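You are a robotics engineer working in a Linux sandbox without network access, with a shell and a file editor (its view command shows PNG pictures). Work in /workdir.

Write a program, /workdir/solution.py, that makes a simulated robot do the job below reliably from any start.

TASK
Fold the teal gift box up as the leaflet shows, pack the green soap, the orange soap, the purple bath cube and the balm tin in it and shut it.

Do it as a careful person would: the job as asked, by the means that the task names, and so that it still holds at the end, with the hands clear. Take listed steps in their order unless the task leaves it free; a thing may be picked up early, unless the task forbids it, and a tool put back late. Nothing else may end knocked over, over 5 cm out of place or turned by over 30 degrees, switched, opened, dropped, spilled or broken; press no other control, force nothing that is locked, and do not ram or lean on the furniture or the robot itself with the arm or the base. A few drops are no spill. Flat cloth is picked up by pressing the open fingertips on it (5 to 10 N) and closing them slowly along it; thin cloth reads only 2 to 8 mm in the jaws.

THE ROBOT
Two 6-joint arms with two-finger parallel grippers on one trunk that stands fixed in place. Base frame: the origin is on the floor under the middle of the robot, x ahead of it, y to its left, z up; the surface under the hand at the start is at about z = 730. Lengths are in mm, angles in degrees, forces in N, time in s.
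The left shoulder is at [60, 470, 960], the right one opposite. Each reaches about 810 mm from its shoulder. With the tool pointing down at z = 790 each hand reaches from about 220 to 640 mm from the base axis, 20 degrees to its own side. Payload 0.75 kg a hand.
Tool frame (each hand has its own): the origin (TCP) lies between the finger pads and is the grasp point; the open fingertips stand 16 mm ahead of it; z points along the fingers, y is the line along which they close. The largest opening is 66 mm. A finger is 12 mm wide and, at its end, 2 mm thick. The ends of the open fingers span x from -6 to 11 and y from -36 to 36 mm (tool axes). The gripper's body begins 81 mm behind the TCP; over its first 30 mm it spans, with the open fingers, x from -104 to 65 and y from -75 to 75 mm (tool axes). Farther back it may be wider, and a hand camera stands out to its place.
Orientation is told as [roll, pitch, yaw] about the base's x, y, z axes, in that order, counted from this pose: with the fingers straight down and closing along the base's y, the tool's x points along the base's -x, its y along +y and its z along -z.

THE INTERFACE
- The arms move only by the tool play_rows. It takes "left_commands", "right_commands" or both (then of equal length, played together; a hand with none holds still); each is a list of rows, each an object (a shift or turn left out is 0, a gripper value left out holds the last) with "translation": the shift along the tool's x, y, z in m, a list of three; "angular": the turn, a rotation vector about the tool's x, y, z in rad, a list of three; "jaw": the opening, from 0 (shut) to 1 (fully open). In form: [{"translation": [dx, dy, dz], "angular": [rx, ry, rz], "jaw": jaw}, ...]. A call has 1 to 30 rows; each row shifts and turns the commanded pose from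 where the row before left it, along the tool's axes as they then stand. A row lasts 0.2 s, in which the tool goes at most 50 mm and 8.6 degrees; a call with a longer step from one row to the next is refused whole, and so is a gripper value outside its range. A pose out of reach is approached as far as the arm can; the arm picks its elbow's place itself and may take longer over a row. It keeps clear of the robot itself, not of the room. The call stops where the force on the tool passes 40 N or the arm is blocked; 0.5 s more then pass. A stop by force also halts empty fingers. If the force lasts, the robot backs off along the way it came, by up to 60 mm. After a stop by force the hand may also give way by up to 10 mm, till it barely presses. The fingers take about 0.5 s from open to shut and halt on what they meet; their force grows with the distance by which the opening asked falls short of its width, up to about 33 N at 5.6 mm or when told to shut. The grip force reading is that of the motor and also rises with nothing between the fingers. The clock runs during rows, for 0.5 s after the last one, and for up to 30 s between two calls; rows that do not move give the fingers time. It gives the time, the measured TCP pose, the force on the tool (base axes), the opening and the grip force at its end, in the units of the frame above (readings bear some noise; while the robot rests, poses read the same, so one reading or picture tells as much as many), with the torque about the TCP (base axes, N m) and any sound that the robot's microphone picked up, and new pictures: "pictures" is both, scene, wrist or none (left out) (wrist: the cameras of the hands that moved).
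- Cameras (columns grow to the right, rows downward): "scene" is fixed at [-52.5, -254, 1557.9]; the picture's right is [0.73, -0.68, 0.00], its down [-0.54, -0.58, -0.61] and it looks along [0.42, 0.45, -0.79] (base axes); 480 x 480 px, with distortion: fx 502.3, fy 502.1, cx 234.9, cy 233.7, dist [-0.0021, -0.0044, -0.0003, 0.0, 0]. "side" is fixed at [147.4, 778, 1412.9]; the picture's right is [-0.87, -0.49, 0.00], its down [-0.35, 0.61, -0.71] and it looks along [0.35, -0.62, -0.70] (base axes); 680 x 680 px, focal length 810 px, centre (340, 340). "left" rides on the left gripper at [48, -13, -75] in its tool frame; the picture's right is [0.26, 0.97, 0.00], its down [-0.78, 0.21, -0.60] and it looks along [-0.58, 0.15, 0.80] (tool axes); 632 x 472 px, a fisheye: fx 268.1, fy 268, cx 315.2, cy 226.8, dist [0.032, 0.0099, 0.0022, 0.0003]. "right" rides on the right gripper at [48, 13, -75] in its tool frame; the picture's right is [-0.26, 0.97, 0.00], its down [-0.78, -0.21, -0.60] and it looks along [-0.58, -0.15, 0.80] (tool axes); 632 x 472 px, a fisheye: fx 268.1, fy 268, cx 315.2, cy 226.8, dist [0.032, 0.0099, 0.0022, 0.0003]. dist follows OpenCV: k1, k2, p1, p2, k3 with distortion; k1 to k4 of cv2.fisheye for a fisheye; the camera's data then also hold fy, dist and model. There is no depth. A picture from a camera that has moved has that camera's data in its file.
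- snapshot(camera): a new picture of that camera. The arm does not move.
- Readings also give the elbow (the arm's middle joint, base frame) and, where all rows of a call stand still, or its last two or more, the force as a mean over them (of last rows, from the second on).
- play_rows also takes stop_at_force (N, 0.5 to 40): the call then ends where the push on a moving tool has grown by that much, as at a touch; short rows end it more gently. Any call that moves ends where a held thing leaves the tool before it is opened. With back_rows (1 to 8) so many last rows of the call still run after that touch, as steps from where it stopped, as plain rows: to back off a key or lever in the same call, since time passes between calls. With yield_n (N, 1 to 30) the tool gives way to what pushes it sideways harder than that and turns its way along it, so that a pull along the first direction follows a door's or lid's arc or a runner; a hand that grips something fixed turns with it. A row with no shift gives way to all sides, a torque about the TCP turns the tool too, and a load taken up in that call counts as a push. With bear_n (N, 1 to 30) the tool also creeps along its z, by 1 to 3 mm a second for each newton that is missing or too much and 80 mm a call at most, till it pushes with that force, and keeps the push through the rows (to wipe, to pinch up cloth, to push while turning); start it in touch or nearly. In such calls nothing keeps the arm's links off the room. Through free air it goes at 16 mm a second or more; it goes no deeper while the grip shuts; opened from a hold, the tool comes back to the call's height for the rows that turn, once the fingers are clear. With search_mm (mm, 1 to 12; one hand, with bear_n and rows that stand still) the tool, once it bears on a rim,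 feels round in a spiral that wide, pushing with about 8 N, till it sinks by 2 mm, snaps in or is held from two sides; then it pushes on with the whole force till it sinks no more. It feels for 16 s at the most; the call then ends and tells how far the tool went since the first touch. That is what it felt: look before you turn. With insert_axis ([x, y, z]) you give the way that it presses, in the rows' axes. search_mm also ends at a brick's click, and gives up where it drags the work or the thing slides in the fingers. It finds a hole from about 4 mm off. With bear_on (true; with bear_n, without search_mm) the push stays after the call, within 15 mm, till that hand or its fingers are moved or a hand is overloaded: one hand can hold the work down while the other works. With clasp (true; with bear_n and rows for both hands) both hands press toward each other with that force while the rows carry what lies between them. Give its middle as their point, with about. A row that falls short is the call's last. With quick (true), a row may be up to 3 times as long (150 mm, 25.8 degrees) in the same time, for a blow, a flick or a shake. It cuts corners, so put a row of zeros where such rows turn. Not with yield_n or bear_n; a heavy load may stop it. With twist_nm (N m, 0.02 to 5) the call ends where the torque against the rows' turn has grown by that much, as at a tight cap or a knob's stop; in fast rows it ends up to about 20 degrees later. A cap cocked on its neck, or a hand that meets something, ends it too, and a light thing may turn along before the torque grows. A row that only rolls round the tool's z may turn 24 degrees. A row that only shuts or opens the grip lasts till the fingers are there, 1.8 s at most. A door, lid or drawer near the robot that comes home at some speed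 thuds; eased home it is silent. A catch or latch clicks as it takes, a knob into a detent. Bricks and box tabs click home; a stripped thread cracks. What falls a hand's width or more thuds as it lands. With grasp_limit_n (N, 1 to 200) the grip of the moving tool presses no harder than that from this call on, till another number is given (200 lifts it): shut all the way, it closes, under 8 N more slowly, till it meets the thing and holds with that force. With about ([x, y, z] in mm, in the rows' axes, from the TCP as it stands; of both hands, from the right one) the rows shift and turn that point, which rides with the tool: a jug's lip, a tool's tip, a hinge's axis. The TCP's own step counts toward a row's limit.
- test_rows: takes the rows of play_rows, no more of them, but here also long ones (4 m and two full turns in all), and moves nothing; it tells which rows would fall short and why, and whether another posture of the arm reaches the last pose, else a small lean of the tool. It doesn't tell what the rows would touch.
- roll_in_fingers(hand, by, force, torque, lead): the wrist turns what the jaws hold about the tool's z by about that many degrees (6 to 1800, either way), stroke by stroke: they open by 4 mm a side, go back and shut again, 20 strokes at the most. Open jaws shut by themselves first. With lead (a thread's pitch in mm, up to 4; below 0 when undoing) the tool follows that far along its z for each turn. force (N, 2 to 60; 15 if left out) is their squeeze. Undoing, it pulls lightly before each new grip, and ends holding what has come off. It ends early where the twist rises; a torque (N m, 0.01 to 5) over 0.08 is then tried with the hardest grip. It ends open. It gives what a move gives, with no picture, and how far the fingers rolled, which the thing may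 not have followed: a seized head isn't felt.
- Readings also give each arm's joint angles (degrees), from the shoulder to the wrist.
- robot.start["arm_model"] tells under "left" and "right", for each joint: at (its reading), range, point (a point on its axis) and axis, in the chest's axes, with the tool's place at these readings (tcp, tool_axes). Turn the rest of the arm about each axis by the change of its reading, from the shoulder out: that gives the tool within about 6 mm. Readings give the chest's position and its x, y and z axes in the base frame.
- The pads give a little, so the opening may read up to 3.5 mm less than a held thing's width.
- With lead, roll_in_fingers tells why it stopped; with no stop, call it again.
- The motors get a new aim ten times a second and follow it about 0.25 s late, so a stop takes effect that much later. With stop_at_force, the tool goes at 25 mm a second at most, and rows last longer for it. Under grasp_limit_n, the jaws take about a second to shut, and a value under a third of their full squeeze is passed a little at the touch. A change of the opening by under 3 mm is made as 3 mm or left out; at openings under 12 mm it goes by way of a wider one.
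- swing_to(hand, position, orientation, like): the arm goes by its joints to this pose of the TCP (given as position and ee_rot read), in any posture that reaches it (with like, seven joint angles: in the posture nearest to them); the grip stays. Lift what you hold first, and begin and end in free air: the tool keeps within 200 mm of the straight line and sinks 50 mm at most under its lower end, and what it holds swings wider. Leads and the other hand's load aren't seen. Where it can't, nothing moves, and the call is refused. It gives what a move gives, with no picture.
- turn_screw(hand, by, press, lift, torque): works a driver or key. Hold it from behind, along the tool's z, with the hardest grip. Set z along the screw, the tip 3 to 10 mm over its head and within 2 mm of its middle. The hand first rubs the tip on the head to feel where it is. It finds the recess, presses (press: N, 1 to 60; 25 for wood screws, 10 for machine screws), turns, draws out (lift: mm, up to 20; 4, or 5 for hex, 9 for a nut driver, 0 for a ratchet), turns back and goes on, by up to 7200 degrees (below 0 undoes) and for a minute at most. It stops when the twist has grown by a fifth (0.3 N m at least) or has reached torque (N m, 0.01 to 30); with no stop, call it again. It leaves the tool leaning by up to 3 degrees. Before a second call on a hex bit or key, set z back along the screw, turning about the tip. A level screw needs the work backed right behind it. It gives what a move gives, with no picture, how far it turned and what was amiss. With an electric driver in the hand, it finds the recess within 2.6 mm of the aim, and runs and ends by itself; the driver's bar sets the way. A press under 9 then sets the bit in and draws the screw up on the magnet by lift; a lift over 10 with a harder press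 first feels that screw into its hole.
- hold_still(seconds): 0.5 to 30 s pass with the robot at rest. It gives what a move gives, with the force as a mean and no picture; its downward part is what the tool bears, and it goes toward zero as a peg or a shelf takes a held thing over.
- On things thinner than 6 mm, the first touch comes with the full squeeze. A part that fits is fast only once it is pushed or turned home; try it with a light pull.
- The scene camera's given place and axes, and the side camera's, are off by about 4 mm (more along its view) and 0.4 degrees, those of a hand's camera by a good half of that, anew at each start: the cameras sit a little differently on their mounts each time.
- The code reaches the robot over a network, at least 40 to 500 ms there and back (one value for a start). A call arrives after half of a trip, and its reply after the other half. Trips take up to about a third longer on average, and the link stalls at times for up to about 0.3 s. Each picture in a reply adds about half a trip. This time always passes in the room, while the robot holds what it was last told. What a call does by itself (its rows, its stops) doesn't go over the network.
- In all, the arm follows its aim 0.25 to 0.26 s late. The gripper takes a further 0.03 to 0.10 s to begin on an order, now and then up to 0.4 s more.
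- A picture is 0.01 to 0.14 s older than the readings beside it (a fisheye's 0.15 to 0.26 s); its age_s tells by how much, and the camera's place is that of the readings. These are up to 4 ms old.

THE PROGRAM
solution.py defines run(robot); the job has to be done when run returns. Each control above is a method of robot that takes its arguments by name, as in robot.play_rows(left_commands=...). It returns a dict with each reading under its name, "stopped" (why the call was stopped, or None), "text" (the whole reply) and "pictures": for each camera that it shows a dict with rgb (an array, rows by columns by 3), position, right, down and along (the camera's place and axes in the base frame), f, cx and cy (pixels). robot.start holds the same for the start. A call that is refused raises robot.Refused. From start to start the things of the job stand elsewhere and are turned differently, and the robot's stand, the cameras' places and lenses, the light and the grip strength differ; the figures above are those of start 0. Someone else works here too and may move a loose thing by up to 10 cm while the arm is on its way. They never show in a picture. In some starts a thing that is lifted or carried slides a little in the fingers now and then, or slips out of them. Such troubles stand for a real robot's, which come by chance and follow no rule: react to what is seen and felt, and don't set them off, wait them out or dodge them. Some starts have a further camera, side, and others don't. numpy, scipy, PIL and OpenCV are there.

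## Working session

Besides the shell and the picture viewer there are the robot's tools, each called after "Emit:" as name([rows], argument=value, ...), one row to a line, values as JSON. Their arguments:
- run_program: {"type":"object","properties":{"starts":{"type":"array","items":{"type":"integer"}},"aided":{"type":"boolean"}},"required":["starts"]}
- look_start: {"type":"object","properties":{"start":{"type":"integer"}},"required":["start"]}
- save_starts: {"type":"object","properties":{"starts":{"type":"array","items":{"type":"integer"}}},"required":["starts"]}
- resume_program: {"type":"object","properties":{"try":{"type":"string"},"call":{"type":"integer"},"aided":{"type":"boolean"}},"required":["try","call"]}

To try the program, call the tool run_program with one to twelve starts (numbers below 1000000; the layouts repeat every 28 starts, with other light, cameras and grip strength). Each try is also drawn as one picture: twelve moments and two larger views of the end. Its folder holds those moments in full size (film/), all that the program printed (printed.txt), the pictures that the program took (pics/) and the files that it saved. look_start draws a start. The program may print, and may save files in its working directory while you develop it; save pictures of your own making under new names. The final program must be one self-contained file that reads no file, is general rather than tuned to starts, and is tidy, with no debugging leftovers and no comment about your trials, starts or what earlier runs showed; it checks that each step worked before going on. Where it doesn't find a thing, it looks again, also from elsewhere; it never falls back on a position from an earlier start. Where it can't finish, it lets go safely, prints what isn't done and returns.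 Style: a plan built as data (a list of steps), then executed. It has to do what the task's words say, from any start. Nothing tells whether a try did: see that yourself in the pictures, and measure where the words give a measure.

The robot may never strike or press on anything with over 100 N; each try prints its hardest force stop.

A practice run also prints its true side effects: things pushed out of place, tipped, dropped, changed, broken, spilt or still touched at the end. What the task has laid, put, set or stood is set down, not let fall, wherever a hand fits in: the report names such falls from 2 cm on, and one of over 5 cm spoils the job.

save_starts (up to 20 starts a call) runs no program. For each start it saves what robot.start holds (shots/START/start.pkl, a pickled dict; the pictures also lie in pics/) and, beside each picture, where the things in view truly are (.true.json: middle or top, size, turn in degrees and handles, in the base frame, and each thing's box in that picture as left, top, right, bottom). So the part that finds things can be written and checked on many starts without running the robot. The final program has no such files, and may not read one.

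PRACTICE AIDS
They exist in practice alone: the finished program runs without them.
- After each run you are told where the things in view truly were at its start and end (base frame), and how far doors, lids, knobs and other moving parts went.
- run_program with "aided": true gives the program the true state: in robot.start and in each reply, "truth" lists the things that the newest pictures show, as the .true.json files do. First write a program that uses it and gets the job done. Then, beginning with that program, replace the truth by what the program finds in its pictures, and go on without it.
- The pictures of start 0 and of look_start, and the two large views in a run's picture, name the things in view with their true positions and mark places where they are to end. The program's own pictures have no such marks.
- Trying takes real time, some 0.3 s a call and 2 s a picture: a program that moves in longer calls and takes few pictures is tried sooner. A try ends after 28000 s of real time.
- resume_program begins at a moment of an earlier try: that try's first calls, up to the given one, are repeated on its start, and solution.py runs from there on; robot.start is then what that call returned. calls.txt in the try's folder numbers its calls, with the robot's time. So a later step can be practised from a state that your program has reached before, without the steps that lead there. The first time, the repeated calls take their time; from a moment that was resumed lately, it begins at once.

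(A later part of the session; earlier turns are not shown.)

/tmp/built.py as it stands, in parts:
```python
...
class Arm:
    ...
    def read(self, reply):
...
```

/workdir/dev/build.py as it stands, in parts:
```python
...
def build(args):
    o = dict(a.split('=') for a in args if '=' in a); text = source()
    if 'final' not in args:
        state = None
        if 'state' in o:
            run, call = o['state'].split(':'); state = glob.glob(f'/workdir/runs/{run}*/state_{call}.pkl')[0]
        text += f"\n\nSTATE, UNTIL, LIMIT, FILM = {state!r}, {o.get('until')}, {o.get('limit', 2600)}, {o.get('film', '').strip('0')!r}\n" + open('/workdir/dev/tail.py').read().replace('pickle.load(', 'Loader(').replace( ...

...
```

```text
truly, at the start (base frame, mm): teal gift box middle [381.0, 276.0, 731.0], turned 39.0 degrees; green soap middle [395.0, -92.0, 747.0], turned 70.0 degrees; teal gift box inside top [380.0, 277.0, 732.0], turned 39.0 degrees; orange soap middle [507.0, -47.0, 747.0], turned 63.0 degrees; purple bath cube middle [430.0, -13.0, 747.0], turned 72.0 degrees; balm tin middle [472.0, -126.0, 747.0], turned 66.0 degrees; teal gift box front wall middle [436.0, 209.0, 731.0], turned to -0.0 degrees (shut 90.0, open 0.0); teal gift box wall top middle [454.0, 186.0, 731.0], turned to 0.0 degrees (shut 90.0, open 0.0); teal gift box left side middle [290.0, 202.0, 731.0], turned to -0.0 degrees (shut 90.0, open 0.0); teal gift box left front ear middle [344.0, 135.0, 731.0], turned to -0.0 degrees (shut 90.0, open 0.0); teal gift box inner wall middle [473.0, 164.0, 731.0], turned to 0.0 degrees (shut 90.0, open 0.0); teal gift box back wall middle [326.0, 343.0, 731.0], turned to -0.0 degrees (shut 90.0, open 0.0); bamboo soap board middle [451.0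, -69.0, 734.0], turned 66.0 degrees; teal gift box right side middle [473.0, 351.0, 731.0], turned to -0.0 degrees (shut 90.0, open 0.0); teal gift box right front ear middle [527.0, 283.0, 731.0], turned to -0.0 degrees (shut 90.0, open 0.0); teal gift box left back ear middle [236.0, 268.0, 731.0], turned to 0.0 degrees (shut 90.0, open 0.0)
truly, at the end (base frame, mm): teal gift box middle [381.0, 276.0, 731.0], turned 39.0 degrees; green soap middle [395.0, -92.0, 747.0], turned 70.0 degrees; teal gift box inside top [380.0, 277.0, 732.0], turned 39.0 degrees; orange soap middle [507.0, -47.0, 747.0], turned 63.0 degrees; purple bath cube middle [430.0, -13.0, 747.0], turned 72.0 degrees; balm tin middle [472.0, -126.0, 747.0], turned 66.0 degrees; teal gift box front wall middle [436.0, 209.0, 731.0], turned to -0.0 degrees (shut 90.0, open 0.0); teal gift box wall top middle [454.0, 186.0, 731.0], turned to 0.0 degrees (shut 90.0, open 0.0); teal gift box left side middle [290.0, 202.0, 731.0], turned to -0.0 degrees (shut 90.0, open 0.0); teal gift box left front ear middle [344.0, 135.0, 731.0], turned to -0.0 degrees (shut 90.0, open 0.0); teal gift box inner wall middle [473.0, 164.0, 731.0], turned to 0.0 degrees (shut 90.0, open 0.0); teal gift box back wall middle [326.0, 343.0, 731.0], turned to -0.0 degrees (shut 90.0, open 0.0); bamboo soap board middle [451.0, -69.0, 734.0], turned 66.0 degrees; teal gift box right side middle [473.0, 351.0, 731.0], turned to -0.0 degrees (shut 90.0, open 0.0); teal gift box right front ear middle [527.0, 283.0, 731.0], turned to -0.0 degrees (shut 90.0, open 0.0); teal gift box left back ear middle [236.0, 268.0, 731.0], turned to 0.0 degrees (shut 90.0, open 0.0)
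truly, parts that move: teal gift box front wall turns from 90 (shut) to 0 (open) degrees: -0 at the start, -0 to -0 on the way, -0 at the end; teal gift box wall top turns from 90 (shut) to 0 (open) degrees: 0 at the start, 0 to 0 on the way, 0 at the end; teal gift box left side turns from 90 (shut) to 0 (open) degrees: -0 at the start, -0 to -0 on the way, -0 at the end; teal gift box left front ear turns from 90 (shut) to 0 (open) degrees: -0 at the start, -0 to -0 on the way, -0 at the end; teal gift box inner wall turns from 90 (shut) to 0 (open) degrees: 0 at the start, 0 to 0 on the way, 0 at the end; teal gift box back wall turns from 90 (shut) to 0 (open) degrees: -0 at the start, -0 to -0 on the way, -0 at the end; teal gift box right side turns from 90 (shut) to 0 (open) degrees: -0 at the start, -0 to -0 on the way, -0 at the end; teal gift box right front ear turns from 90 (shut) to 0 (open) degrees: -0 at the start, -0 to -0 on the way, -0 at the end

         ~~~~~~~^^^^^^^^^^^^^^^^^^^^^^^^^^^^^^^^^^^^^^^^^^^^^^^^^^^^^^^^^^^^^^^^^^^^^^^^^^^^^^^^^^^^^^^^^^^^^^^^^^^^^^^^^^^^^^^^
  File "solution.py", line 1988, in execute
    finished = carry_out(rig, *step)
  File "solution.py", line 1973, in carry_out
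    stroke(rig, *arguments)
    ~~~~~~^^^^^^^^^^^^^^^^^
  File "solution.py", line 2097, in wrapped
    rig.step = number; rig.save(); rig.dump(); rig.note('##', name, '|', rig.believed())
                       ~~~~~~~~^^
  File "solution.py", line 2087, in save
    pickle.dump({k: v for k, v in s.__dict__.items() if k not in ('robot', 'seen', 'trace', 'shot')}, open(f'state_{s.calls}.pkl', 'wb'))
    ~~~~~~~~~~~^^^^^^^^^^^^^^^^^^^^^^^^^^^^^^^^^^^^^^^^^^^^^^^^^^^^^^^^^^^^^^^^^^^^^^^^^^^^^^^^^^^^^^^^^^^^^^^^^^^^^^^^^^^^^^^^^^^^^^^^^^
_pickle.PicklingError: Can't pickle <class '<run_path>.Picture'>: import of module '<run_path>' failed

Traceback (most recent call last):
  File "solution.py", line 2105, in run
    finally: g.note('## end', g.believed()); g.step = UNTIL or g.step; g.save(); g.dump()
                                                                       ~~~~~~^^
  File "solution.py", line 2087, in save
    pickle.dump({k: v for k, v in s.__dict__.items() if k not in ('robot', 'seen', 'trace', 'shot')}, open(f'state_{s.calls}.pkl', 'wb'))
    ~~~~~~~~~~~^^^^^^^^^^^^^^^^^^^^^^^^^^^^^^^^^^^^^^^^^^^^^^^^^^^^^^^^^^^^^^^^^^^^^^^^^^^^^^^^^^^^^^^^^^^^^^^^^^^^^^^^^^^^^^^^^^^^^^^^^^
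_pickle.PicklingError: Can't pickle <class '<run_path>.Picture'>: import of module '<run_path>' failed

start 25: the program crashed; ended at 0 s after 0 calls; force stops 0; side effects: none; picture: runs/051_start25/film.png
truly, at the start (base frame, mm): teal gift box middle [442.0, 369.0, 731.0], turned -10.0 degrees; green soap middle [360.0, -48.0, 747.0], turned 67.0 degrees; teal gift box inside top [442.0, 370.0, 732.0], turned -10.0 degrees; orange soap middle [473.0, -10.0, 747.0], turned 60.0 degrees; purple bath cube middle [399.0, 28.0, 747.0], turned 69.0 degrees; balm tin middle [434.0, -86.0, 747.0], turned 63.0 degrees; teal gift box wall top middle [422.0, 255.0, 731.0], turned to -0.0 degrees (shut 90.0, open 0.0); teal gift box front wall middle [427.0, 284.0, 731.0], turned to -0.0 degrees (shut 90.0, open 0.0); teal gift box inner wall middle [417.0, 226.0, 731.0], turned to 0.0 degrees (shut 90.0, open 0.0); teal gift box left front ear middle [311.0, 304.0, 731.0], turned to -0.0 degrees (shut 90.0, open 0.0); teal gift box left side middle [325.0, 390.0, 731.0], turned to -0.0 degrees (shut 90.0, open 0.0); teal gift box right front ear middle [543.0, 263.0, 731.0], turned to -0.0 degrees (shut 90.0, open 0.0); teal gift box right side middle [558.0, 349.0, 731.0], turned to -0.0 degrees (shut 90.0, open 0.0); teal gift box back wall middle [457.0, 454.0, 731.0], turned to -0.0 degrees (shut 90.0, open 0.0); teal gift box left back ear middle [341.0, 474.0, 731.0], turned to 0.0 degrees (shut 90.0, open 0.0); bamboo soap board middle [417.0, -29.0, 734.0], turned 63.0 degrees
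truly, at the end (base frame, mm): teal gift box middle [442.0, 369.0, 731.0], turned -10.0 degrees; green soap middle [360.0, -48.0, 747.0], turned 67.0 degrees; teal gift box inside top [442.0, 370.0, 732.0], turned -10.0 degrees; orange soap middle [473.0, -10.0, 747.0], turned 60.0 degrees; purple bath cube middle [399.0, 28.0, 747.0], turned 69.0 degrees; balm tin middle [434.0, -86.0, 747.0], turned 63.0 degrees; teal gift box wall top middle [422.0, 255.0, 731.0], turned to -0.0 degrees (shut 90.0, open 0.0); teal gift box front wall middle [427.0, 284.0, 731.0], turned to -0.0 degrees (shut 90.0, open 0.0); teal gift box inner wall middle [417.0, 226.0, 731.0], turned to 0.0 degrees (shut 90.0, open 0.0); teal gift box left front ear middle [311.0, 304.0, 731.0], turned to -0.0 degrees (shut 90.0, open 0.0); teal gift box left side middle [325.0, 390.0, 731.0], turned to -0.0 degrees (shut 90.0, open 0.0); teal gift box right front ear middle [543.0, 263.0, 731.0], turned to -0.0 degrees (shut 90.0, open 0.0); teal gift box right side middle [558.0, 349.0, 731.0], turned to -0.0 degrees (shut 90.0, open 0.0); teal gift box back wall middle [457.0, 454.0, 731.0], turned to -0.0 degrees (shut 90.0, open 0.0); teal gift box left back ear middle [341.0, 474.0, 731.0], turned to 0.0 degrees (shut 90.0, open 0.0); bamboo soap board middle [417.0, -29.0, 734.0], turned 63.0 degrees
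truly, parts that move: teal gift box wall top turns from 90 (shut) to 0 (open) degrees: -0 at the start, -0 to -0 on the way, -0 at the end; teal gift box front wall turns from 90 (shut) to 0 (open) degrees: -0 at the start, -0 to -0 on the way, -0 at the end; teal gift box inner wall turns from 90 (shut) to 0 (open) degrees: 0 at the start, 0 to 0 on the way, 0 at the end; teal gift box left front ear turns from 90 (shut) to 0 (open) degrees: -0 at the start, -0 to -0 on the way, -0 at the end; teal gift box left side turns from 90 (shut) to 0 (open) degrees: -0 at the start, -0 to -0 on the way, -0 at the end; teal gift box right front ear turns from 90 (shut) to 0 (open) degrees: -0 at the start, -0 to -0 on the way, -0 at the end; teal gift box right side turns from 90 (shut) to 0 (open) degrees: -0 at the start, -0 to -0 on the way, -0 at the end; teal gift box back wall turns from 90 (shut) to 0 (open) degrees: -0 at the start, -0 to -0 on the way, -0 at the end

         ~~~~~~~^^^^^^^^^^^^^^^^^^^^^^^^^^^^^^^^^^^^^^^^^^^^^^^^^^^^^^^^^^^^^^^^^^^^^^^^^^^^^^^^^^^^^^^^^^^^^^^^^^^^^^^^^^^^^^^^
  File "solution.py", line 1988, in execute
    finished = carry_out(rig, *step)
  File "solution.py", line 1973, in carry_out
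    stroke(rig, *arguments)
    ~~~~~~^^^^^^^^^^^^^^^^^
  File "solution.py", line 2097, in wrapped
    rig.step = number; rig.save(); rig.dump(); rig.note('##', name, '|', rig.believed())
                       ~~~~~~~~^^
  File "solution.py", line 2087, in save
    pickle.dump({k: v for k, v in s.__dict__.items() if k not in ('robot', 'seen', 'trace', 'shot')}, open(f'state_{s.calls}.pkl', 'wb'))
    ~~~~~~~~~~~^^^^^^^^^^^^^^^^^^^^^^^^^^^^^^^^^^^^^^^^^^^^^^^^^^^^^^^^^^^^^^^^^^^^^^^^^^^^^^^^^^^^^^^^^^^^^^^^^^^^^^^^^^^^^^^^^^^^^^^^^^
_pickle.PicklingError: Can't pickle <class '<run_path>.Picture'>: import of module '<run_path>' failed

Traceback (most recent call last):
  File "solution.py", line 2105, in run
    finally: g.note('## end', g.believed()); g.step = UNTIL or g.step; g.save(); g.dump()
                                                                       ~~~~~~^^
  File "solution.py", line 2087, in save
    pickle.dump({k: v for k, v in s.__dict__.items() if k not in ('robot', 'seen', 'trace', 'shot')}, open(f'state_{s.calls}.pkl', 'wb'))
    ~~~~~~~~~~~^^^^^^^^^^^^^^^^^^^^^^^^^^^^^^^^^^^^^^^^^^^^^^^^^^^^^^^^^^^^^^^^^^^^^^^^^^^^^^^^^^^^^^^^^^^^^^^^^^^^^^^^^^^^^^^^^^^^^^^^^^
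_pickle.PicklingError: Can't pickle <class '<run_path>.Picture'>: import of module '<run_path>' failed
```

```bash
cd /workdir; ls; wc -l src/*.py; cat dev/tail.py; cat dev/build.py
```

```text
__pycache__
dev
geo.py
pics
runs
shots
solution.py
src
start0
summ.py
  159 src/a_geometry.py
  100 src/b_blank.py
  105 src/c_picture.py
  237 src/d_world.py
  298 src/e_motion.py
   76 src/f_survey.py
  265 src/g_handling.py
  477 src/h_folding.py
  199 src/i_packing.py
   66 src/z_plan.py
 1982 total


# ---- development harness ----
import pickle, sys, os, traceback
import types
sys.modules['built'] = types.ModuleType('built')
for _c in (Arm, Chain, World): _c.__module__ = 'built'; setattr(sys.modules['built'], _c.__name__, _c)
np.set_printoptions(precision=1, suppress=True, linewidth=250)
SHORT = {n: ''.join(w[0] for w in n.split()) for n in NAMES}; SHORT.update({'lid': 'lid', 'lid flap': 'flap'})
PLUMBING = {'call', 'play', 'follow', 'move', 'stay', 'picture', 'view', 'look', 'note', 'where', '<lambda>', '<listcomp>', 'carry_out', 'execute', 'run', '<module>', 'wrapped', 'dev_carry_out'}


FILMED = FILM.split(',') if isinstance(FILM, str) else []


def where():
    f, out = sys._getframe(), []
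    while f and f.f_code.co_name != 'run':
        if f.f_code.co_name not in PLUMBING: out.append((f.f_code.co_name, f.f_lineno))
        f = f.f_back
    return '>'.join(n for n, _ in out[::-1][-3:]) + (f':{out[0][1]}' if out else '')


def rel(g, T):
    M = inverse(g.world.box()) @ T
    return f"{M[:3,3].round(0).astype(int)}{Rotation.from_matrix(M[:3,:3]@DOWN[:3,:3].T).as_euler('xyz',degrees=True).round(0).astype(int)}"


class Dev(Rig):
    def __init__(s, robot, state=None):
        s.trace = open('trace.txt', 'w', buffering=1); s.seen = []; s.robot = robot
        if state:
            s.__dict__.update(pickle.load(open(state, 'rb'))); s.note('resumed', state); return
        s.calls = 0; s.true = {}; s.fresh = {}; s.time = 0; s.step = 0; s.offset = None
        Rig.__init__(s, robot); s.take(robot.start)

    def note(s, *a): print(s.calls, f't{s.time:.0f}', *a, file=s.trace)

    def take(s, l):
        s.fresh = {}
        for t in l.get('truth') or []:
            if t['name'] == 'teal gift box': s.fresh['box'] = (t['centre'], t['yaw'], t['tilt'])
            elif 'now' in t: s.fresh[t['name'][14:]] = t['now']
            elif 'centre' in t and 'yaw' in t: s.fresh[t['name']] = (t['centre'], t['yaw'], t['tilt'])
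        s.true.update(s.fresh)

    def believed(s):
        w = s.world
        return ' '.join(f"{SHORT[n]}={w.angle(n):.0f}" + (f"/{s.fresh[n]:.0f}" if n in s.fresh and abs(s.fresh[n] - w.angle(n)) > 1.5 else '') + (f"~{w.spread(n):.0f}" if w.spread(n) > 2.5 else '')
                        for n in NAMES[1:] if abs(w.angle(n)) > 2 or abs(s.fresh.get(n, 0)) > 2) + " @%.0f %.0f %.0f" % (*w.x[:2], wrap(w.x[2]))

    def call(s, control, **k):
        l = Rig.call(s, control, **k); s.calls += 1; s.time = l.get('time', s.time) or s.time
        if l.get('pictures'): s.take(l); s.shot = list(l['pictures'].values())[0]
        odd = {k: v for k, v in l.items() if 'reach' in k or 'short' in k or 'sound' in k or 'heard' in k}
        for h, a in s.arms.items():
            if h + '_commands' in k:
                R = s.world.box()[:3, :3]
                s.note(h[0].upper(), where(), len(k[h + '_commands']), rel(s, s.tip(h)), f"e{((s.tip(h)-s.goal(h))[:3,3]@R).round(0).astype(int)} F{(a.force@R).round(0).astype(int)} w{a.width}",
                       *(['!!', str(l['stopped'])[:110], odd] if l.get('stopped') or odd else []))
        if FILM and (control == 'hold_still' and 'shut_lid' in where() or control == 'play_rows' and where().split(':')[0].split('>')[-1] in FILMED):
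            s.call('snapshot', camera=s.fixed_cameras[-1])
            s.note('   film', where(), ' '.join(f'{SHORT[n]}={s.fresh[n]:.0f}' for n in NAMES[1:] if abs(s.fresh.get(n, 0)) > 2 and abs(s.fresh[n] - 89) > 3), s.fresh.get('box'))
        return l

    def picture(s, hand):
        p = Rig.picture(s, hand); a = s.arms[hand]
        s.seen.append(dict(call=s.calls, hand=hand, q=a.q.copy(), mount=a.mount, data={k: v for k, v in s.shot.items() if k != 'rgb'}, x=s.world.x.copy(), cov=s.world.cov.copy(),
                           looks=dict(s.world.looks), true=dict(s.true), fresh=dict(s.fresh), width=a.width, where=where()))
        return p

    def look(s, hand):
        arm, w = s.arms[hand], s.world; picture = s.picture(hand); before = w.x[:3].copy()
        share = w.observe(hand, arm.q, arm.mount, picture); s.seen[-1].update(post=w.x.copy(), share=share); text = ''
        if 'box' in s.fresh:
            c, yaw, tilt = s.fresh['box']; d = w.x[:3] - (c[0], c[1], yaw); d[2] = wrap(d[2]); text = f' err{d}' + (f' TILT{tilt}' if tilt > 1 else '')
            wrong = [n for n in NAMES[1:] if n in s.fresh and abs(s.fresh[n] - w.angle(n)) > 6 + 2 * w.spread(n)]
            if share >= FOUND and (wrong or s.offset is not None and norm((d - s.offset) * (1, 1, 2)) > 7): text += ' MISS'
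            if share >= FOUND: s.offset = d if s.offset is None else .7 * s.offset + .3 * d
        s.note('   look', hand[0], where(), f'{share:.2f}', 'LOST' if share < FOUND else '', s.believed(), f'moved{w.x[:3]-before}' + text)
        return (picture, s.tip(hand) @ arm.mount) if share >= FOUND else None

    def save(s):
        pickle.dump({k: v for k, v in s.__dict__.items() if k not in ('robot', 'seen', 'trace', 'shot')}, open(f'state_{s.calls}.pkl', 'wb'))

    def dump(s): pickle.dump((s.world.chains, s.seen), open('seen.pkl', 'wb'))


def run(robot):
    g = Dev(robot, STATE if robot.start.get('time', 0) > 1 else None); plan = build_plan()

    def wrap_stroke(number, name, stroke):
        def wrapped(rig, *a):
            rig.step = number; rig.save(); rig.dump(); rig.note('##', name, '|', rig.believed())
            if rig.time > LIMIT: raise SystemExit
            try: stroke(rig, *a)
            except (Failed, robot.Refused) as e: rig.note('FAILED', repr(e), [f.name + ':' + str(f.lineno) for f in traceback.extract_tb(e.__traceback__)][1:]); raise
        return wrapped
    try: execute(g, [(name, wrap_stroke(i, name, stroke), *rest) for i, (name, stroke, *rest) in enumerate(plan)][g.step:UNTIL])
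    except SystemExit: print('time limit')
    except Exception: print(traceback.format_exc()[-900:])
    finally: g.note('## end', g.believed()); g.step = UNTIL or g.step; g.save(); g.dump()
"""build.py [final] [state=RUN:CALL] [until=N] [limit=S] [film=0]"""
import sys, glob
def source(): return '\n\n'.join(open(f).read() for f in sorted(glob.glob('/workdir/src/[a-z]_*.py')))
def build(args):
    o = dict(a.split('=') for a in args if '=' in a); text = source()
    if 'final' not in args:
        state = None
        if 'state' in o:
            run, call = o['state'].split(':'); state = glob.glob(f'/workdir/runs/{run}*/state_{call}.pkl')[0]
        text += f"\n\nSTATE, UNTIL, LIMIT, FILM = {state!r}, {o.get('until')}, {o.get('limit', 2600)}, {o.get('film', '').strip('0')!r}\n" + open('/workdir/dev/tail.py').read().replace('pickle.load(', 'Loader(').replace("'rb')));", "'rb')).load());") + '''

class Loader(pickle.Unpickler):
    def find_class(s, module, name): return globals()[name] if name in ('Arm', 'Chain', 'World') else super().find_class(module, name)
'''
    return text
if __name__ == '__main__': open('/workdir/solution.py', 'w').write(build(sys.argv[1:]))
```

```bash
cd /workdir; cat src/c_picture.py src/e_motion.py
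```

```text
class Picture:
    """One picture with its lens; the camera's frame has x to the right, y down and z along the view."""

    def __init__(self, data):
        self.pose = frame([data["right"], data["down"], data["along"]], data["position"])
        self.focus = vec(data["f"], data.get("fy", data["f"]))
        self.centre = vec(data["cx"], data["cy"])
        self.fisheye = data.get("model") == "fisheye"
        dist = np.zeros(5) if data.get("dist") is None else data["dist"]
        self.radial = dist[:4] if self.fisheye else [dist[0], dist[1], dist[4], 0.0]
        self.rgb = np.asarray(data["rgb"], np.float32)
        self.bright = self.rgb.max(2)
        self.cyan = self.rgb[..., 1:].min(2) - self.rgb[..., 0]
        smooth = cv2.GaussianBlur(self.rgb, (0, 0), 0.7)
        blue_green = smooth[..., 1:].min(2)
        teal = (blue_green - smooth[..., 0]) / (blue_green + 20)
        lit = (smooth.max(2) > 0.3 * np.percentile(self.bright, 90)) | (teal > 0.27)
        # 1 on the teal card, -1 on anything else, 0 where the robot or darkness hides the view.
        self.card = np.clip((teal - 0.1) / 0.08, -1, 1) * lit

    def hide_fingers(self, mount, width):
        for sign in (1, -1):
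            corners = [(x, sign * (width / 2 + y), -h) for h in (-0.5, 25, 50, 70)
                       for x in (-5.5 - 0.36 * h, 5.5 + 0.22 * h) for y in (-0.7, 3.4 + 0.42 * h)]
            outline = cv2.convexHull(self.pixels(apply(inverse(mount), corners)).astype(np.int32))
            cv2.fillConvexPoly(self.card, outline, 0.0)

    def stretch(self, radius):
        square = np.minimum(radius * radius, 3.0)
        a, b, c, d = self.radial
        return 1 + square * (a + square * (b + square * (c + square * d)))

    def pixels(self, points):
        off = norm(points[..., :2]) + 1e-9
        radius = np.arctan2(off, points[..., 2]) if self.fisheye else off / np.maximum(points[..., 2], 1.0)
        return points[..., :2] * (radius * self.stretch(radius) / off)[..., None] * self.focus + self.centre

    def rays(self, pixels):
        flat = (pixels - self.centre) / self.focus
        seen = norm(flat) + 1e-9
        radius = seen
        for _ in range(5):
            radius = seen / self.stretch(radius)
        angle = radius if self.fisheye else np.arctan(radius)
        return np.concatenate([flat * (np.sin(angle) / seen)[..., None], np.cos(angle)[..., None]], -1)

    def shows(self, points, border=4):
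        pixels = self.pixels(points)
        size = vec(*self.bright.shape[::-1])
        return (pixels > border).all(-1) & (pixels < size - border).all(-1) & (points[..., 2] > 0.15 * norm(points))


def sample(image, pixels):
    grid = pixels.reshape(-1, pixels.shape[-2], 2).astype(np.float32)
    found = cv2.remap(image, grid[..., 0], grid[..., 1], cv2.INTER_LINEAR, borderValue=0)
    return found.reshape(pixels.shape[:-1] + image.shape[2:])


def across(picture, points, along, outward):
    """Where edge points are seen, and the edges' outward normals in the picture."""
    pixels = picture.pixels(points)
    tangent = picture.pixels(points + 0.3 * along) - pixels
    normal = tangent[:, ::-1] * (1, -1) / (norm(tangent)[:, None] + 1e-9)
    side = ((picture.pixels(points + 0.3 * outward) - pixels) * normal).sum(1)
    return pixels, normal * np.where(side < 0, -1, 1)[:, None]


def step_place(profiles, index, half):
    """Offset, in samples, of the step in each profile from the given index."""
    part = profiles[np.arange(len(profiles))[:, None], index[:, None] + np.arange(-half, half + 1)]
    rise = part[:, :1] - part[:, -1:]
    share = (part - part[:, -1:]) / np.where(np.abs(rise) < 1, 1, rise)
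    return np.clip(share, 0, 1).sum(1) - 0.5 - half


def fit_mount(picture, mount, width):
    """Corrects a hand camera's place from the outline of the dark fingers; gives it with the number of matches."""
    points, along, middles = [], [], []
    for sign in (1, -1):
        for a, b, count in (((4.8, 0, 0), (-4.8, 0, 0), 4), ((-4.8, 0, 0), (-28.1, 6.3, -66), 10),
                            ((4.8, 2.66, 0), (10.25, 13.1, -26), 8)):
            a, b = ((vec(*end) + Y * width / 2) * (1, sign, 1) for end in (a, b))
            for share in np.linspace(0.2, 0.8, count) if count == 4 else np.linspace(0.06, 0.95, count):
                points.append(a + share * (b - a))
                along.append((b - a) / norm(b - a))
                middles.append((-0.5, sign * (width / 2 + 3), -16))
    axes, given = mount[:3, :3], mount[:3, 3]
    points, along, middles, place = np.array(points), np.array(along), np.array(middles), given
    for span in (16, 12, 6, 3):
        pixels, normal = across(picture, (points - place) @ axes, along @ axes, (points - middles) @ axes)
        offsets = np.arange(-span - 2, span + 2.01, 0.5)
        bright = sample(picture.bright, pixels[:, None] + offsets[:, None] * normal[:, None])
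        i = np.arange(4, len(offsets) - 4)
        score = np.where((bright[:, i - 4] < 70) & (bright[:, i + 4] > 90), bright[:, i + 1] - bright[:, i - 1], 0)
        score = score * np.exp(-0.5 * (offsets[i] / span) ** 2)
        best, found = score.argmax(1) + 4, score.max(1) > 10
        target = pixels + normal * (offsets[best] + 0.5 * step_place(bright, best, 4))[:, None]
        for _ in range(4):
            miss, *moved = (((picture.pixels((points - place - 0.01 * way) @ axes) - target) * normal).sum(1)
                            for way in (0 * X, X, Y, Z))
            slope = (np.array(moved) - miss).T / 0.01
            weight = found / ((span / 6) ** 2 + miss ** 2)
            place = place - np.linalg.solve(slope.T @ (slope * weight[:, None]) + np.eye(3) / 6,
                                            slope.T @ (weight * miss) + (place - given) / 6)
    return frame(axes.T, place), int((found & (np.abs(miss) < 0.6)).sum())
OPEN = 66.0
FRICTION = vec(0.15, 0.52, 0.33, 0.13, 0.23, 0.16)  # Degrees by which each unloaded joint trails its command.
STIFFNESS = vec(2.4, 4.6, 4.0, 0.7, 1.1, 0.3)  # N m per degree

# Points of the gripper's rail and of its camera parts; below PLATFORM_TOP they keep beyond PLATFORM_EDGE.
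BULK = np.array([(x, y, -h) for spans in (((-36, 28), (-77, 77), (92, 128)), ((-124, -36), (-25, 25), (110, 160)),
                                          ((20, 63), (-29, 29), (82, 112)))
                 for x, y, h in product(*(np.linspace(a, b, (b - a) // 12 + 2) for a, b in spans))])
PLATFORM_EDGE, PLATFORM_TOP = 186.0, 842.0


def hand_points(width):
    """Points of the gripper and along its fingers' edges, without their tips."""
    return np.vstack([BULK, [(x, sign * (width / 2 + y), -h) for h in range(14, 68, 3) for sign in (1, -1)
                             for x in (-4.8 - 0.35 * h, 4.8 + 0.21 * h) for y in (0, 2.7 + 0.4 * h)]])


class Failed(Exception):
    """A step could not be done."""


class Arm:
    """One arm's readings and the command that it was last given."""

    def __init__(self, name, start):
        self.name = name
        self.chain = Chain(start["arm_model"][name], vec(*start["chest position"]))
        self.read(start)
        self.forget(0.75)
        self.sight = Picture(start["pictures"][name])
        self.mount = self.given_mount = inverse(self.reading) @ self.sight.pose
        self.mount_matches = 30

    def read(self, reply):
        def value(key):
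            return np.array(reply[f"{self.name}_{key}"], float)

        tool = shift(*value("position"))
        tool[:3, :3] = Rotation.from_euler("xyz", value("ee_rot"), degrees=True).as_matrix()
        self.reading = tool @ DOWN @ TIP
        self.q = self.chain.solve(self.reading, value("joint angles")[JOINTS])[0]
        self.width, self.grip, self.force = float(value("width")), float(value("grip_force")), value("contact_force")

    def sag(self, q):
        """Degrees by which each joint has to be led against the weight that it bears."""
        tip, points, axes = self.chain.forward(q)
        wrist, hand = (np.cross(axes, point - points)[:, 2] / 1000 for point in (points[4], tip[:3, 3]))
        return wrist * (0, 2.68, 1.2, 0, 0, 0) + hand * (0, 0, 0, 1.84, 0.53, 0)

    def relax(self):
        self.aim, self.way = self.q.copy(), np.zeros(6)
        self.push, self.finger, self.jaw = np.zeros(3), 0.0, None

    def forget(self, sagged=0.25):
        """After a stop the robot goes on from about where the arm is."""
        self.relax()
        self.command, self.lessons = self.chain.forward(self.q + sagged * self.sag(self.q))[0], 0

    def row(self, q, jaw, push, finger):
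        """The row that brings the joints to q, leading each by its friction and by its share of the push."""
        self.way = np.clip(self.way + (q - self.aim) / 0.08, -1, 1)
        self.aim, self.finger = q, finger
        self.push = self.push + (push - self.push) * min(1.0, 9.0 / (norm(push - self.push) + 1e-9))
        tip, points, axes = self.chain.forward(q)
        torque = np.cross(axes, apply(tip, Y * finger) - points) @ self.push / 1000
        way, sag = self.way.copy(), self.sag(q)
        way[1] = max(way[1], min(0.0, -1 - self.push[2] / 5))
        lead = sag + way * (FRICTION - (0, 0.46 * sag[1], 0, 0, 0, 0)) + torque / STIFFNESS
        wanted = self.chain.forward(q + lead)[0] @ inverse(TIP)
        last = self.command @ inverse(TIP)
        move, spin = difference(last, wanted)
        share = min(1.0, 49.0 / (norm(move) + 1e-9), 8.5 / (norm(spin) + 1e-9))
        self.command = displaced(last, share * move, share * spin) @ TIP
        row = {"translation": list(share * move @ last[:3, :3] / 1000),
               "angular": list(np.radians(share * spin @ last[:3, :3]))}
        if jaw is not None and jaw != self.jaw:
            row["jaw"], self.jaw = float(np.clip(jaw / OPEN, 0, 1)), jaw
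        return row

    def learn(self):
        """Refines what the robot's command is taken to be, from where the arm has come to rest in free air."""
        move, spin = difference(self.chain.forward(self.aim)[0], self.reading)
        self.lessons += 1
        gain = 0.8 / self.lessons
        self.command = displaced(self.command, max(gain, 0.35) * move.clip(-8 * gain - 2, 8 * gain + 2),
                                 max(0.7 * gain, 0.15) * spin.clip(-1, 1))


class Rig:
    """The robot with what is known about the room."""

    def __init__(self, robot):
        self.robot = robot
        self.arms = {hand: Arm(hand, robot.start) for hand in HANDS}
        self.world = World({hand: arm.chain for hand, arm in self.arms.items()})
        self.fixed_cameras = [name for name in robot.start["pictures"] if name not in HANDS]
        self.clearance, self.clicks, self.troubled = None, 0, False
        self.packed, self.places, self.handed_over, self.stances = set(), {}, None, Counter()
        for hand, arm in self.arms.items():
            self.check_mount(hand, arm.sight)
            arm.sight.hide_fingers(arm.mount, OPEN)

    def check_mount(self, hand, picture):
        arm = self.arms[hand]
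        if arm.width > OPEN - 1 and arm.mount_matches < 44:
            mount, matches = fit_mount(picture, arm.given_mount, arm.width)
            if matches > arm.mount_matches:
                arm.mount, arm.mount_matches = mount, matches

    def tip(self, hand):
        return self.world.tip(hand, self.arms[hand].q)

    def goal(self, hand):
        return self.world.tip(hand, self.arms[hand].aim)

    def call(self, control, **arguments):
        reply = getattr(self.robot, control)(**arguments)
        self.clicks += str(reply.get("heard")).count("click")
        if control != "snapshot":
            for hand, arm in self.arms.items():
                before = arm.q
                arm.read(reply)
                self.world.arm_moved(hand, norm(arm.q - before))
        return reply

    def play(self, hand, postures, jaw=None, hold=0, push=(0, 0, 0), finger=0.0, **options):
        """Runs through joint postures; tells whether the run came to its end.

        The push is a force that the tips are to exert, at the place finger along their closing line.
        The jaws' opening and the push are given for all postures or for each.
        A run that is stopped while it pushes on purpose, or because card left the jaws, is taken up again.
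        """
        arm, pushes = self.arms[hand], np.broadcast_to(push, (len(postures), 3))
        rows = list(zip(postures, jaw if np.ndim(jaw) else [jaw] * len(postures), pushes))
        rows += rows[-1:] * hold
        stops, share = 0, 1.0
        while rows:
            commands = [arm.row(q, opening, share * force, finger) for q, opening, force in rows[:30]]
            reply = self.call("play_rows", **{hand + "_commands": commands}, **options)
            if any("out of reach" in key for key in reply):
                arm.forget()
                return False
            if not reply["stopped"]:
                rows = rows[30:]
                continue
            stops += 1
            emptied = "left the tool" in reply["stopped"]
            self.recover(hand)
            if stops > 3 or not (emptied or pushes.any()):
                return False
            row = re.search(r"row (\d+)", reply["stopped"])
            rows = rows[max(0, min(int(row[1]), len(rows)) - 2) if row else 0:]
            share *= 1.0 if emptied else 0.6
        return True

    def recover(self, hand):
        """A stop ends all commands, so a hand that was holding the work down takes that up again."""
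        for name, arm in self.arms.items():
            aim, push, finger = arm.aim, arm.push, arm.finger
            arm.forget()
            if name != hand and push.any():
                self.call("play_rows", **{name + "_commands": [arm.row(aim, None, push, finger) for _ in range(3)]})

    def release(self, hand, opening):
        """Opens the jaws where they stand, and makes sure of it."""
        for _ in range(3):
            self.stay(hand, jaw=opening, hold=1, grasp_limit_n=200)
            if self.arms[hand].width > opening - 4:
                return
            self.arms[hand].jaw = None
        raise Failed(f"the {hand} jaws don't open")

    def reach(self, hand, poses, q=None):
        """Joint postures along poses, as far as the arm can take them."""
        found = []
        for pose in poses:
            q, miss = self.world.joints(hand, pose, q)
            bulk = apply(pose, BULK)
            cramped = ((bulk[:, 0] < PLATFORM_EDGE) & (bulk[:, 2] < PLATFORM_TOP)).any()
            if miss > 0.5 or cramped or self.arms[hand].chain.margin(q) < 1.2:
                break
            found.append(q)
        return found

    def postures(self, hand, poses, q=None):
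        found = self.reach(hand, poses, q)
        if len(found) < len(poses):
            raise Failed(f"a pose is out of the {hand} arm's reach")
        return found

    def effort(self, hand, poses, spare=0.0):
        """How awkward it is to go to the first of these poses and through the rest; infinite if it can't be done."""
        arm, found = self.arms[hand], self.reach(hand, poses)
        if len(found) < len(poses) or min(map(arm.chain.margin, found)) < spare:
            return np.inf
        tight = max(0.0, 9 - min(map(arm.chain.margin, found)))
        return np.abs(np.diff(found, axis=0)).sum() + 0.1 * np.abs(found[0] - arm.aim).sum() + 15 * tight

    def easiest(self, hand, options, poses):
        """Of options, each with its own cost, the one whose poses suit the arm best."""
        efforts = {option: cost + self.effort(hand, poses(option)) for option, cost in options.items()}
        if not np.isfinite(min(efforts.values())):
            raise Failed(f"the work is out of the {hand} arm's reach")
        return min(efforts, key=efforts.get)

    def follow(self, hand, poses, **options):
        """Runs through poses; fails if the arm is stopped on its way."""
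        if not self.play(hand, self.postures(hand, poses, self.arms[hand].aim), **options):
            raise Failed(f"the {hand} arm was stopped")

    def move(self, hand, pose, step=30.0, swing=6.0, **options):
        self.follow(hand, line(self.goal(hand), pose, step, swing), **options)

    def check_place(self, hand, within=9.0):
        if norm((self.tip(hand) - self.goal(hand))[:3, 3]) > within:
            self.arms[hand].lessons = 0
            raise Failed(f"the {hand} hand is held off its place")

    def stay(self, hand, hold=2, **options):
        self.play(hand, [self.arms[hand].aim], hold=hold, **options)

    def wait(self, seconds):
        self.call("hold_still", seconds=seconds)

    def sweep(self, hand, start, end):
        """Joint postures straight from one to another, spaced to fit the rows' limits."""
        chain = self.arms[hand].chain
        count = int(np.abs(end - start).max() / 8) + 1
        while True:
            postures = [start + (end - start) * k / count for k in range(count + 1)]
            poses = [chain.forward(q)[0] for q in postures]
            if all(norm(move) < 42 and norm(spin) < 8 for move, spin in map(difference, poses, poses[1:])):
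                return postures[1:]
            count += 1 + count // 10

    def lifted(self, hand, q, level):
        """The posture q, with the fingertips raised to a level if they are below it."""
        pose = self.world.tip(hand, q)
        return (self.reach(hand, [shift(z=level - pose[2, 3]) @ pose], q) or [q])[0] if pose[2, 3] < level else q

    def travel(self, hand, pose, height=100.0, jaw=None):
        """Goes up to a height over the table, across to a place above the pose and down to it."""
        arm, here = self.arms[hand], self.goal(hand)
        rise, fall = (line(end, shift(z=max(0, TABLE + height - end[2, 3])) @ end) for end in (here, pose))
        rise = self.reach(hand, rise, arm.aim) or [arm.aim]
        last = self.postures(hand, [pose])
        fall = last + self.reach(hand, fall, last[0])
        level = min(self.world.tip(hand, q)[2, 3] for q in (rise[-1], fall[-1]))
        postures = rise + [self.lifted(hand, q, level) for q in self.sweep(hand, rise[-1], fall[-1])] + fall[::-1]
        if not self.play(hand, postures, jaw=[None] * len(rise) + [jaw] * (len(postures) - len(rise)), hold=1):
            raise Failed(f"the {hand} arm was stopped on its way")
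        arm.learn()

    def withdraw(self, hand, back=0.0, height=120.0):
        """Eases off, draws the fingers back along themselves and lifts them, as far as the arm can."""
        here = self.goal(hand)
        out = shift(z=3) @ here @ shift(z=-back)
        poses = line(here, shift(z=3) @ here, 1.5) + line(shift(z=3) @ here, out, 15)
        poses += line(out, shift(z=max(0, TABLE + height - out[2, 3])) @ out)
        self.play(hand, self.reach(hand, poses, self.arms[hand].aim))

    def picture(self, hand):
        """A picture from the hand once it has come to rest; the picture's place renews the readings."""
        arm = self.arms[hand]
        time.sleep(0.3)
        picture = Picture(self.call("snapshot", camera=hand)["pictures"][hand])
        arm.reading = picture.pose @ inverse(arm.given_mount)
        arm.q = arm.chain.solve(arm.reading, arm.q)[0]
        self.check_mount(hand, picture)
        picture.hide_fingers(arm.mount, arm.width)
        return picture

    def fixed_views(self):
        pictures = [Picture(self.call("snapshot", camera=name)["pictures"][name]) for name in self.fixed_cameras]
        return [(picture, picture.pose) for picture in pictures]

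    def view(self, hand):
        """A picture from the hand, with the camera's true pose."""
        picture = self.picture(hand)
        return picture, self.tip(hand) @ self.arms[hand].mount

    def look(self, hand):
        """Measures the box from where the hand is; gives the view, or None if the box isn't found in it."""
        arm, picture = self.arms[hand], self.picture(hand)
        share = self.world.observe(hand, arm.q, arm.mount, picture)
        return (picture, self.tip(hand) @ arm.mount) if share >= FOUND else None

    def settle(self, hand, target, within=2.5, look=False):
        """Brings the tips through free air to target(), which is worked out anew after a look."""
        arm = self.arms[hand]
        for attempt in range(3):
            self.move(hand, target(), step=10, hold=2)
            if look and attempt == 0:
                self.look(hand)
            self.check_place(hand)
            arm.learn()
            if norm((self.tip(hand) - target())[:3, 3]) < within:
                return
```

```bash
cd /workdir; grep -n "sight" src/*.py | head -20
python3 - <<'E'
p='/workdir/dev/tail.py'; t=open(p).read()
t=t.replace("for _c in (Arm, Chain, World):","Picture.__getstate__ = lambda s: {k: (v.astype(np.float16) if k in ('card', 'bright') else v) for k, v in s.__dict__.items() if k not in ('rgb', 'cyan')}\nPicture.__setstate__ = lambda s, d: s.__dict__.update({k: (v.astype(np.float32) if k in ('card', 'bright') else v) for k, v in d.items()})\nfor _c in (Arm, Chain, World, Picture):")
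open(p,'w').write(t)
p='/workdir/dev/build.py'; t=open(p).read()
t=t.replace("('Arm', 'Chain', 'World')","('Arm', 'Chain', 'World', 'Picture')")
open(p,'w').write(t)
E
cat dev/lib.py; python3 dev/build.py limit=2600 until=1; df -h /workdir | tail -1
```

```text
src/e_motion.py:30:        self.sight = Picture(start["pictures"][name])
src/e_motion.py:31:        self.mount = self.given_mount = inverse(self.reading) @ self.sight.pose
src/e_motion.py:100:            self.check_mount(hand, arm.sight)
src/e_motion.py:101:            arm.sight.hide_fingers(arm.mount, OPEN)
src/g_handling.py:47:            count, spreads = world.foresee(LEFT, q, arm.mount, arm.sight)
"""the dev build in one namespace, for offline use"""
import sys, glob
sys.path.insert(0, '/workdir/dev')
from build import build
open('/tmp/built.py', 'w').write(build(['film=0']))
exec(compile(open('/tmp/built.py').read(), '/tmp/built.py', 'exec'), globals())
def load(path): return Loader(open(path, 'rb')).load()
def rundir(run): return sorted(glob.glob(f'/workdir/runs/{run}*'))[-1]
_files = {}
def picture_of(run, s, hide=True):
    import json
    if run not in _files: _files[run] = [(f[:-4] + 'png', json.load(open(f))) for f in sorted(glob.glob(rundir(run) + '/pics/*.json'), key=lambda f: int(f.split('/')[-1].split('_')[0])) if f.endswith(('left.json', 'right.json'))]
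    name = min(_files[run], key=lambda e: norm(vec(*e[1]['position']) - s['data']['position']) + norm(vec(*e[1]['along']) - s['data']['along']) + abs(e[1].get('age_s', 0) - s['data']['age_s']))[0]
    d = dict(s['data']); d['rgb'] = cv2.imread(name)[..., ::-1]
    p = Picture(d); p.name = name
    if hide: p.hide_fingers(s['mount'], s['width'])
    return p
def parts(hand,w):
    sy=-1 if hand=='left' else 1
    B=dict(rail=((-36,28),(-77,77),(92,128)),block=((-124,-36),(-25,25),(110,160)),stalk=((20,63),(sy*13-16,sy*13+16),(82,112)),body=((-33,33),(-33,33),(128,240)))
    for s in(1,-1):
        for h0,h1 in((0,6),(6,14),(14,24),(24,36),(36,50),(50,66),(66,92)):
            h=min((h0+h1)/2,66); B[f'f{s}_{h0}']=((-4.8-.35*h,4.8+.21*h),tuple(sorted((s*w/2,s*(w/2+2.7+.4*h)))),(h0,h1))
    return B
_clouds={}
def cloud(hand,w,gap=6):
    key=hand,round(w),gap
    if key not in _clouds:
        P=[];N=[]
        for n,b in parts(hand,round(w)).items():
            g=np.stack(np.meshgrid(*[np.linspace(a,c,int((c-a)/gap)+2) for a,c in b],indexing='ij'),-1); m=np.ones(g.shape[:3],bool); m[1:-1,1:-1,1:-1]=0
            P.append(g[m]*(1,1,-1)); N+=[n]*m.sum()
        _clouds[key]=np.vstack(P),np.array(N)
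    return _clouds[key]
def hands(TL,wl,TR,wr,gap=6):
    P,N=cloud('left',wl,gap); P=apply(inverse(TR)@TL,P)*(1,1,-1); best=(1e9,)
    for n,b in parts('right',wr).items():
        b=np.array(b,float); d=np.maximum(b[:,0]-P,P-b[:,1]); d=norm(np.maximum(d,0))+np.minimum(d.max(1),0); best=min(best,(round(d.min()),str(N[d.argmin()]),n))
    return best
def angles_of(**k):
    inv={v:n for n,v in SHORT.items()}; a=np.zeros(14)
    for s,v in k.items(): a[INDEX[inv[s]]-1]=v
    return a
def card(hand,T,w,angles,skip=(),hmin=14,gap=6):
    P,N=cloud(hand,w,gap); k=-P[:,2]>=hmin; P=apply(T,P[k]); N=N[k]; res=[(round(P[:,2].min()),str(N[P[:,2].argmin()]),'table')]
    for i,M in enumerate(placed_panels(np.eye(4),angles)):
        if SHORT[NAMES[i]] in skip: continue
        Q=apply(inverse(M),P); o=np.maximum((Q[:,:2]@BOUNDS[i,:,:2].T+BOUNDS[i,:,2]).max(1),0); d=np.hypot(o,Q[:,2]); res.append((round(d.min()),str(N[d.argmin()]),SHORT[NAMES[i]]))
    return sorted(res)[:3]
/dev/vda        252G  5.2G   76G   7% /
```

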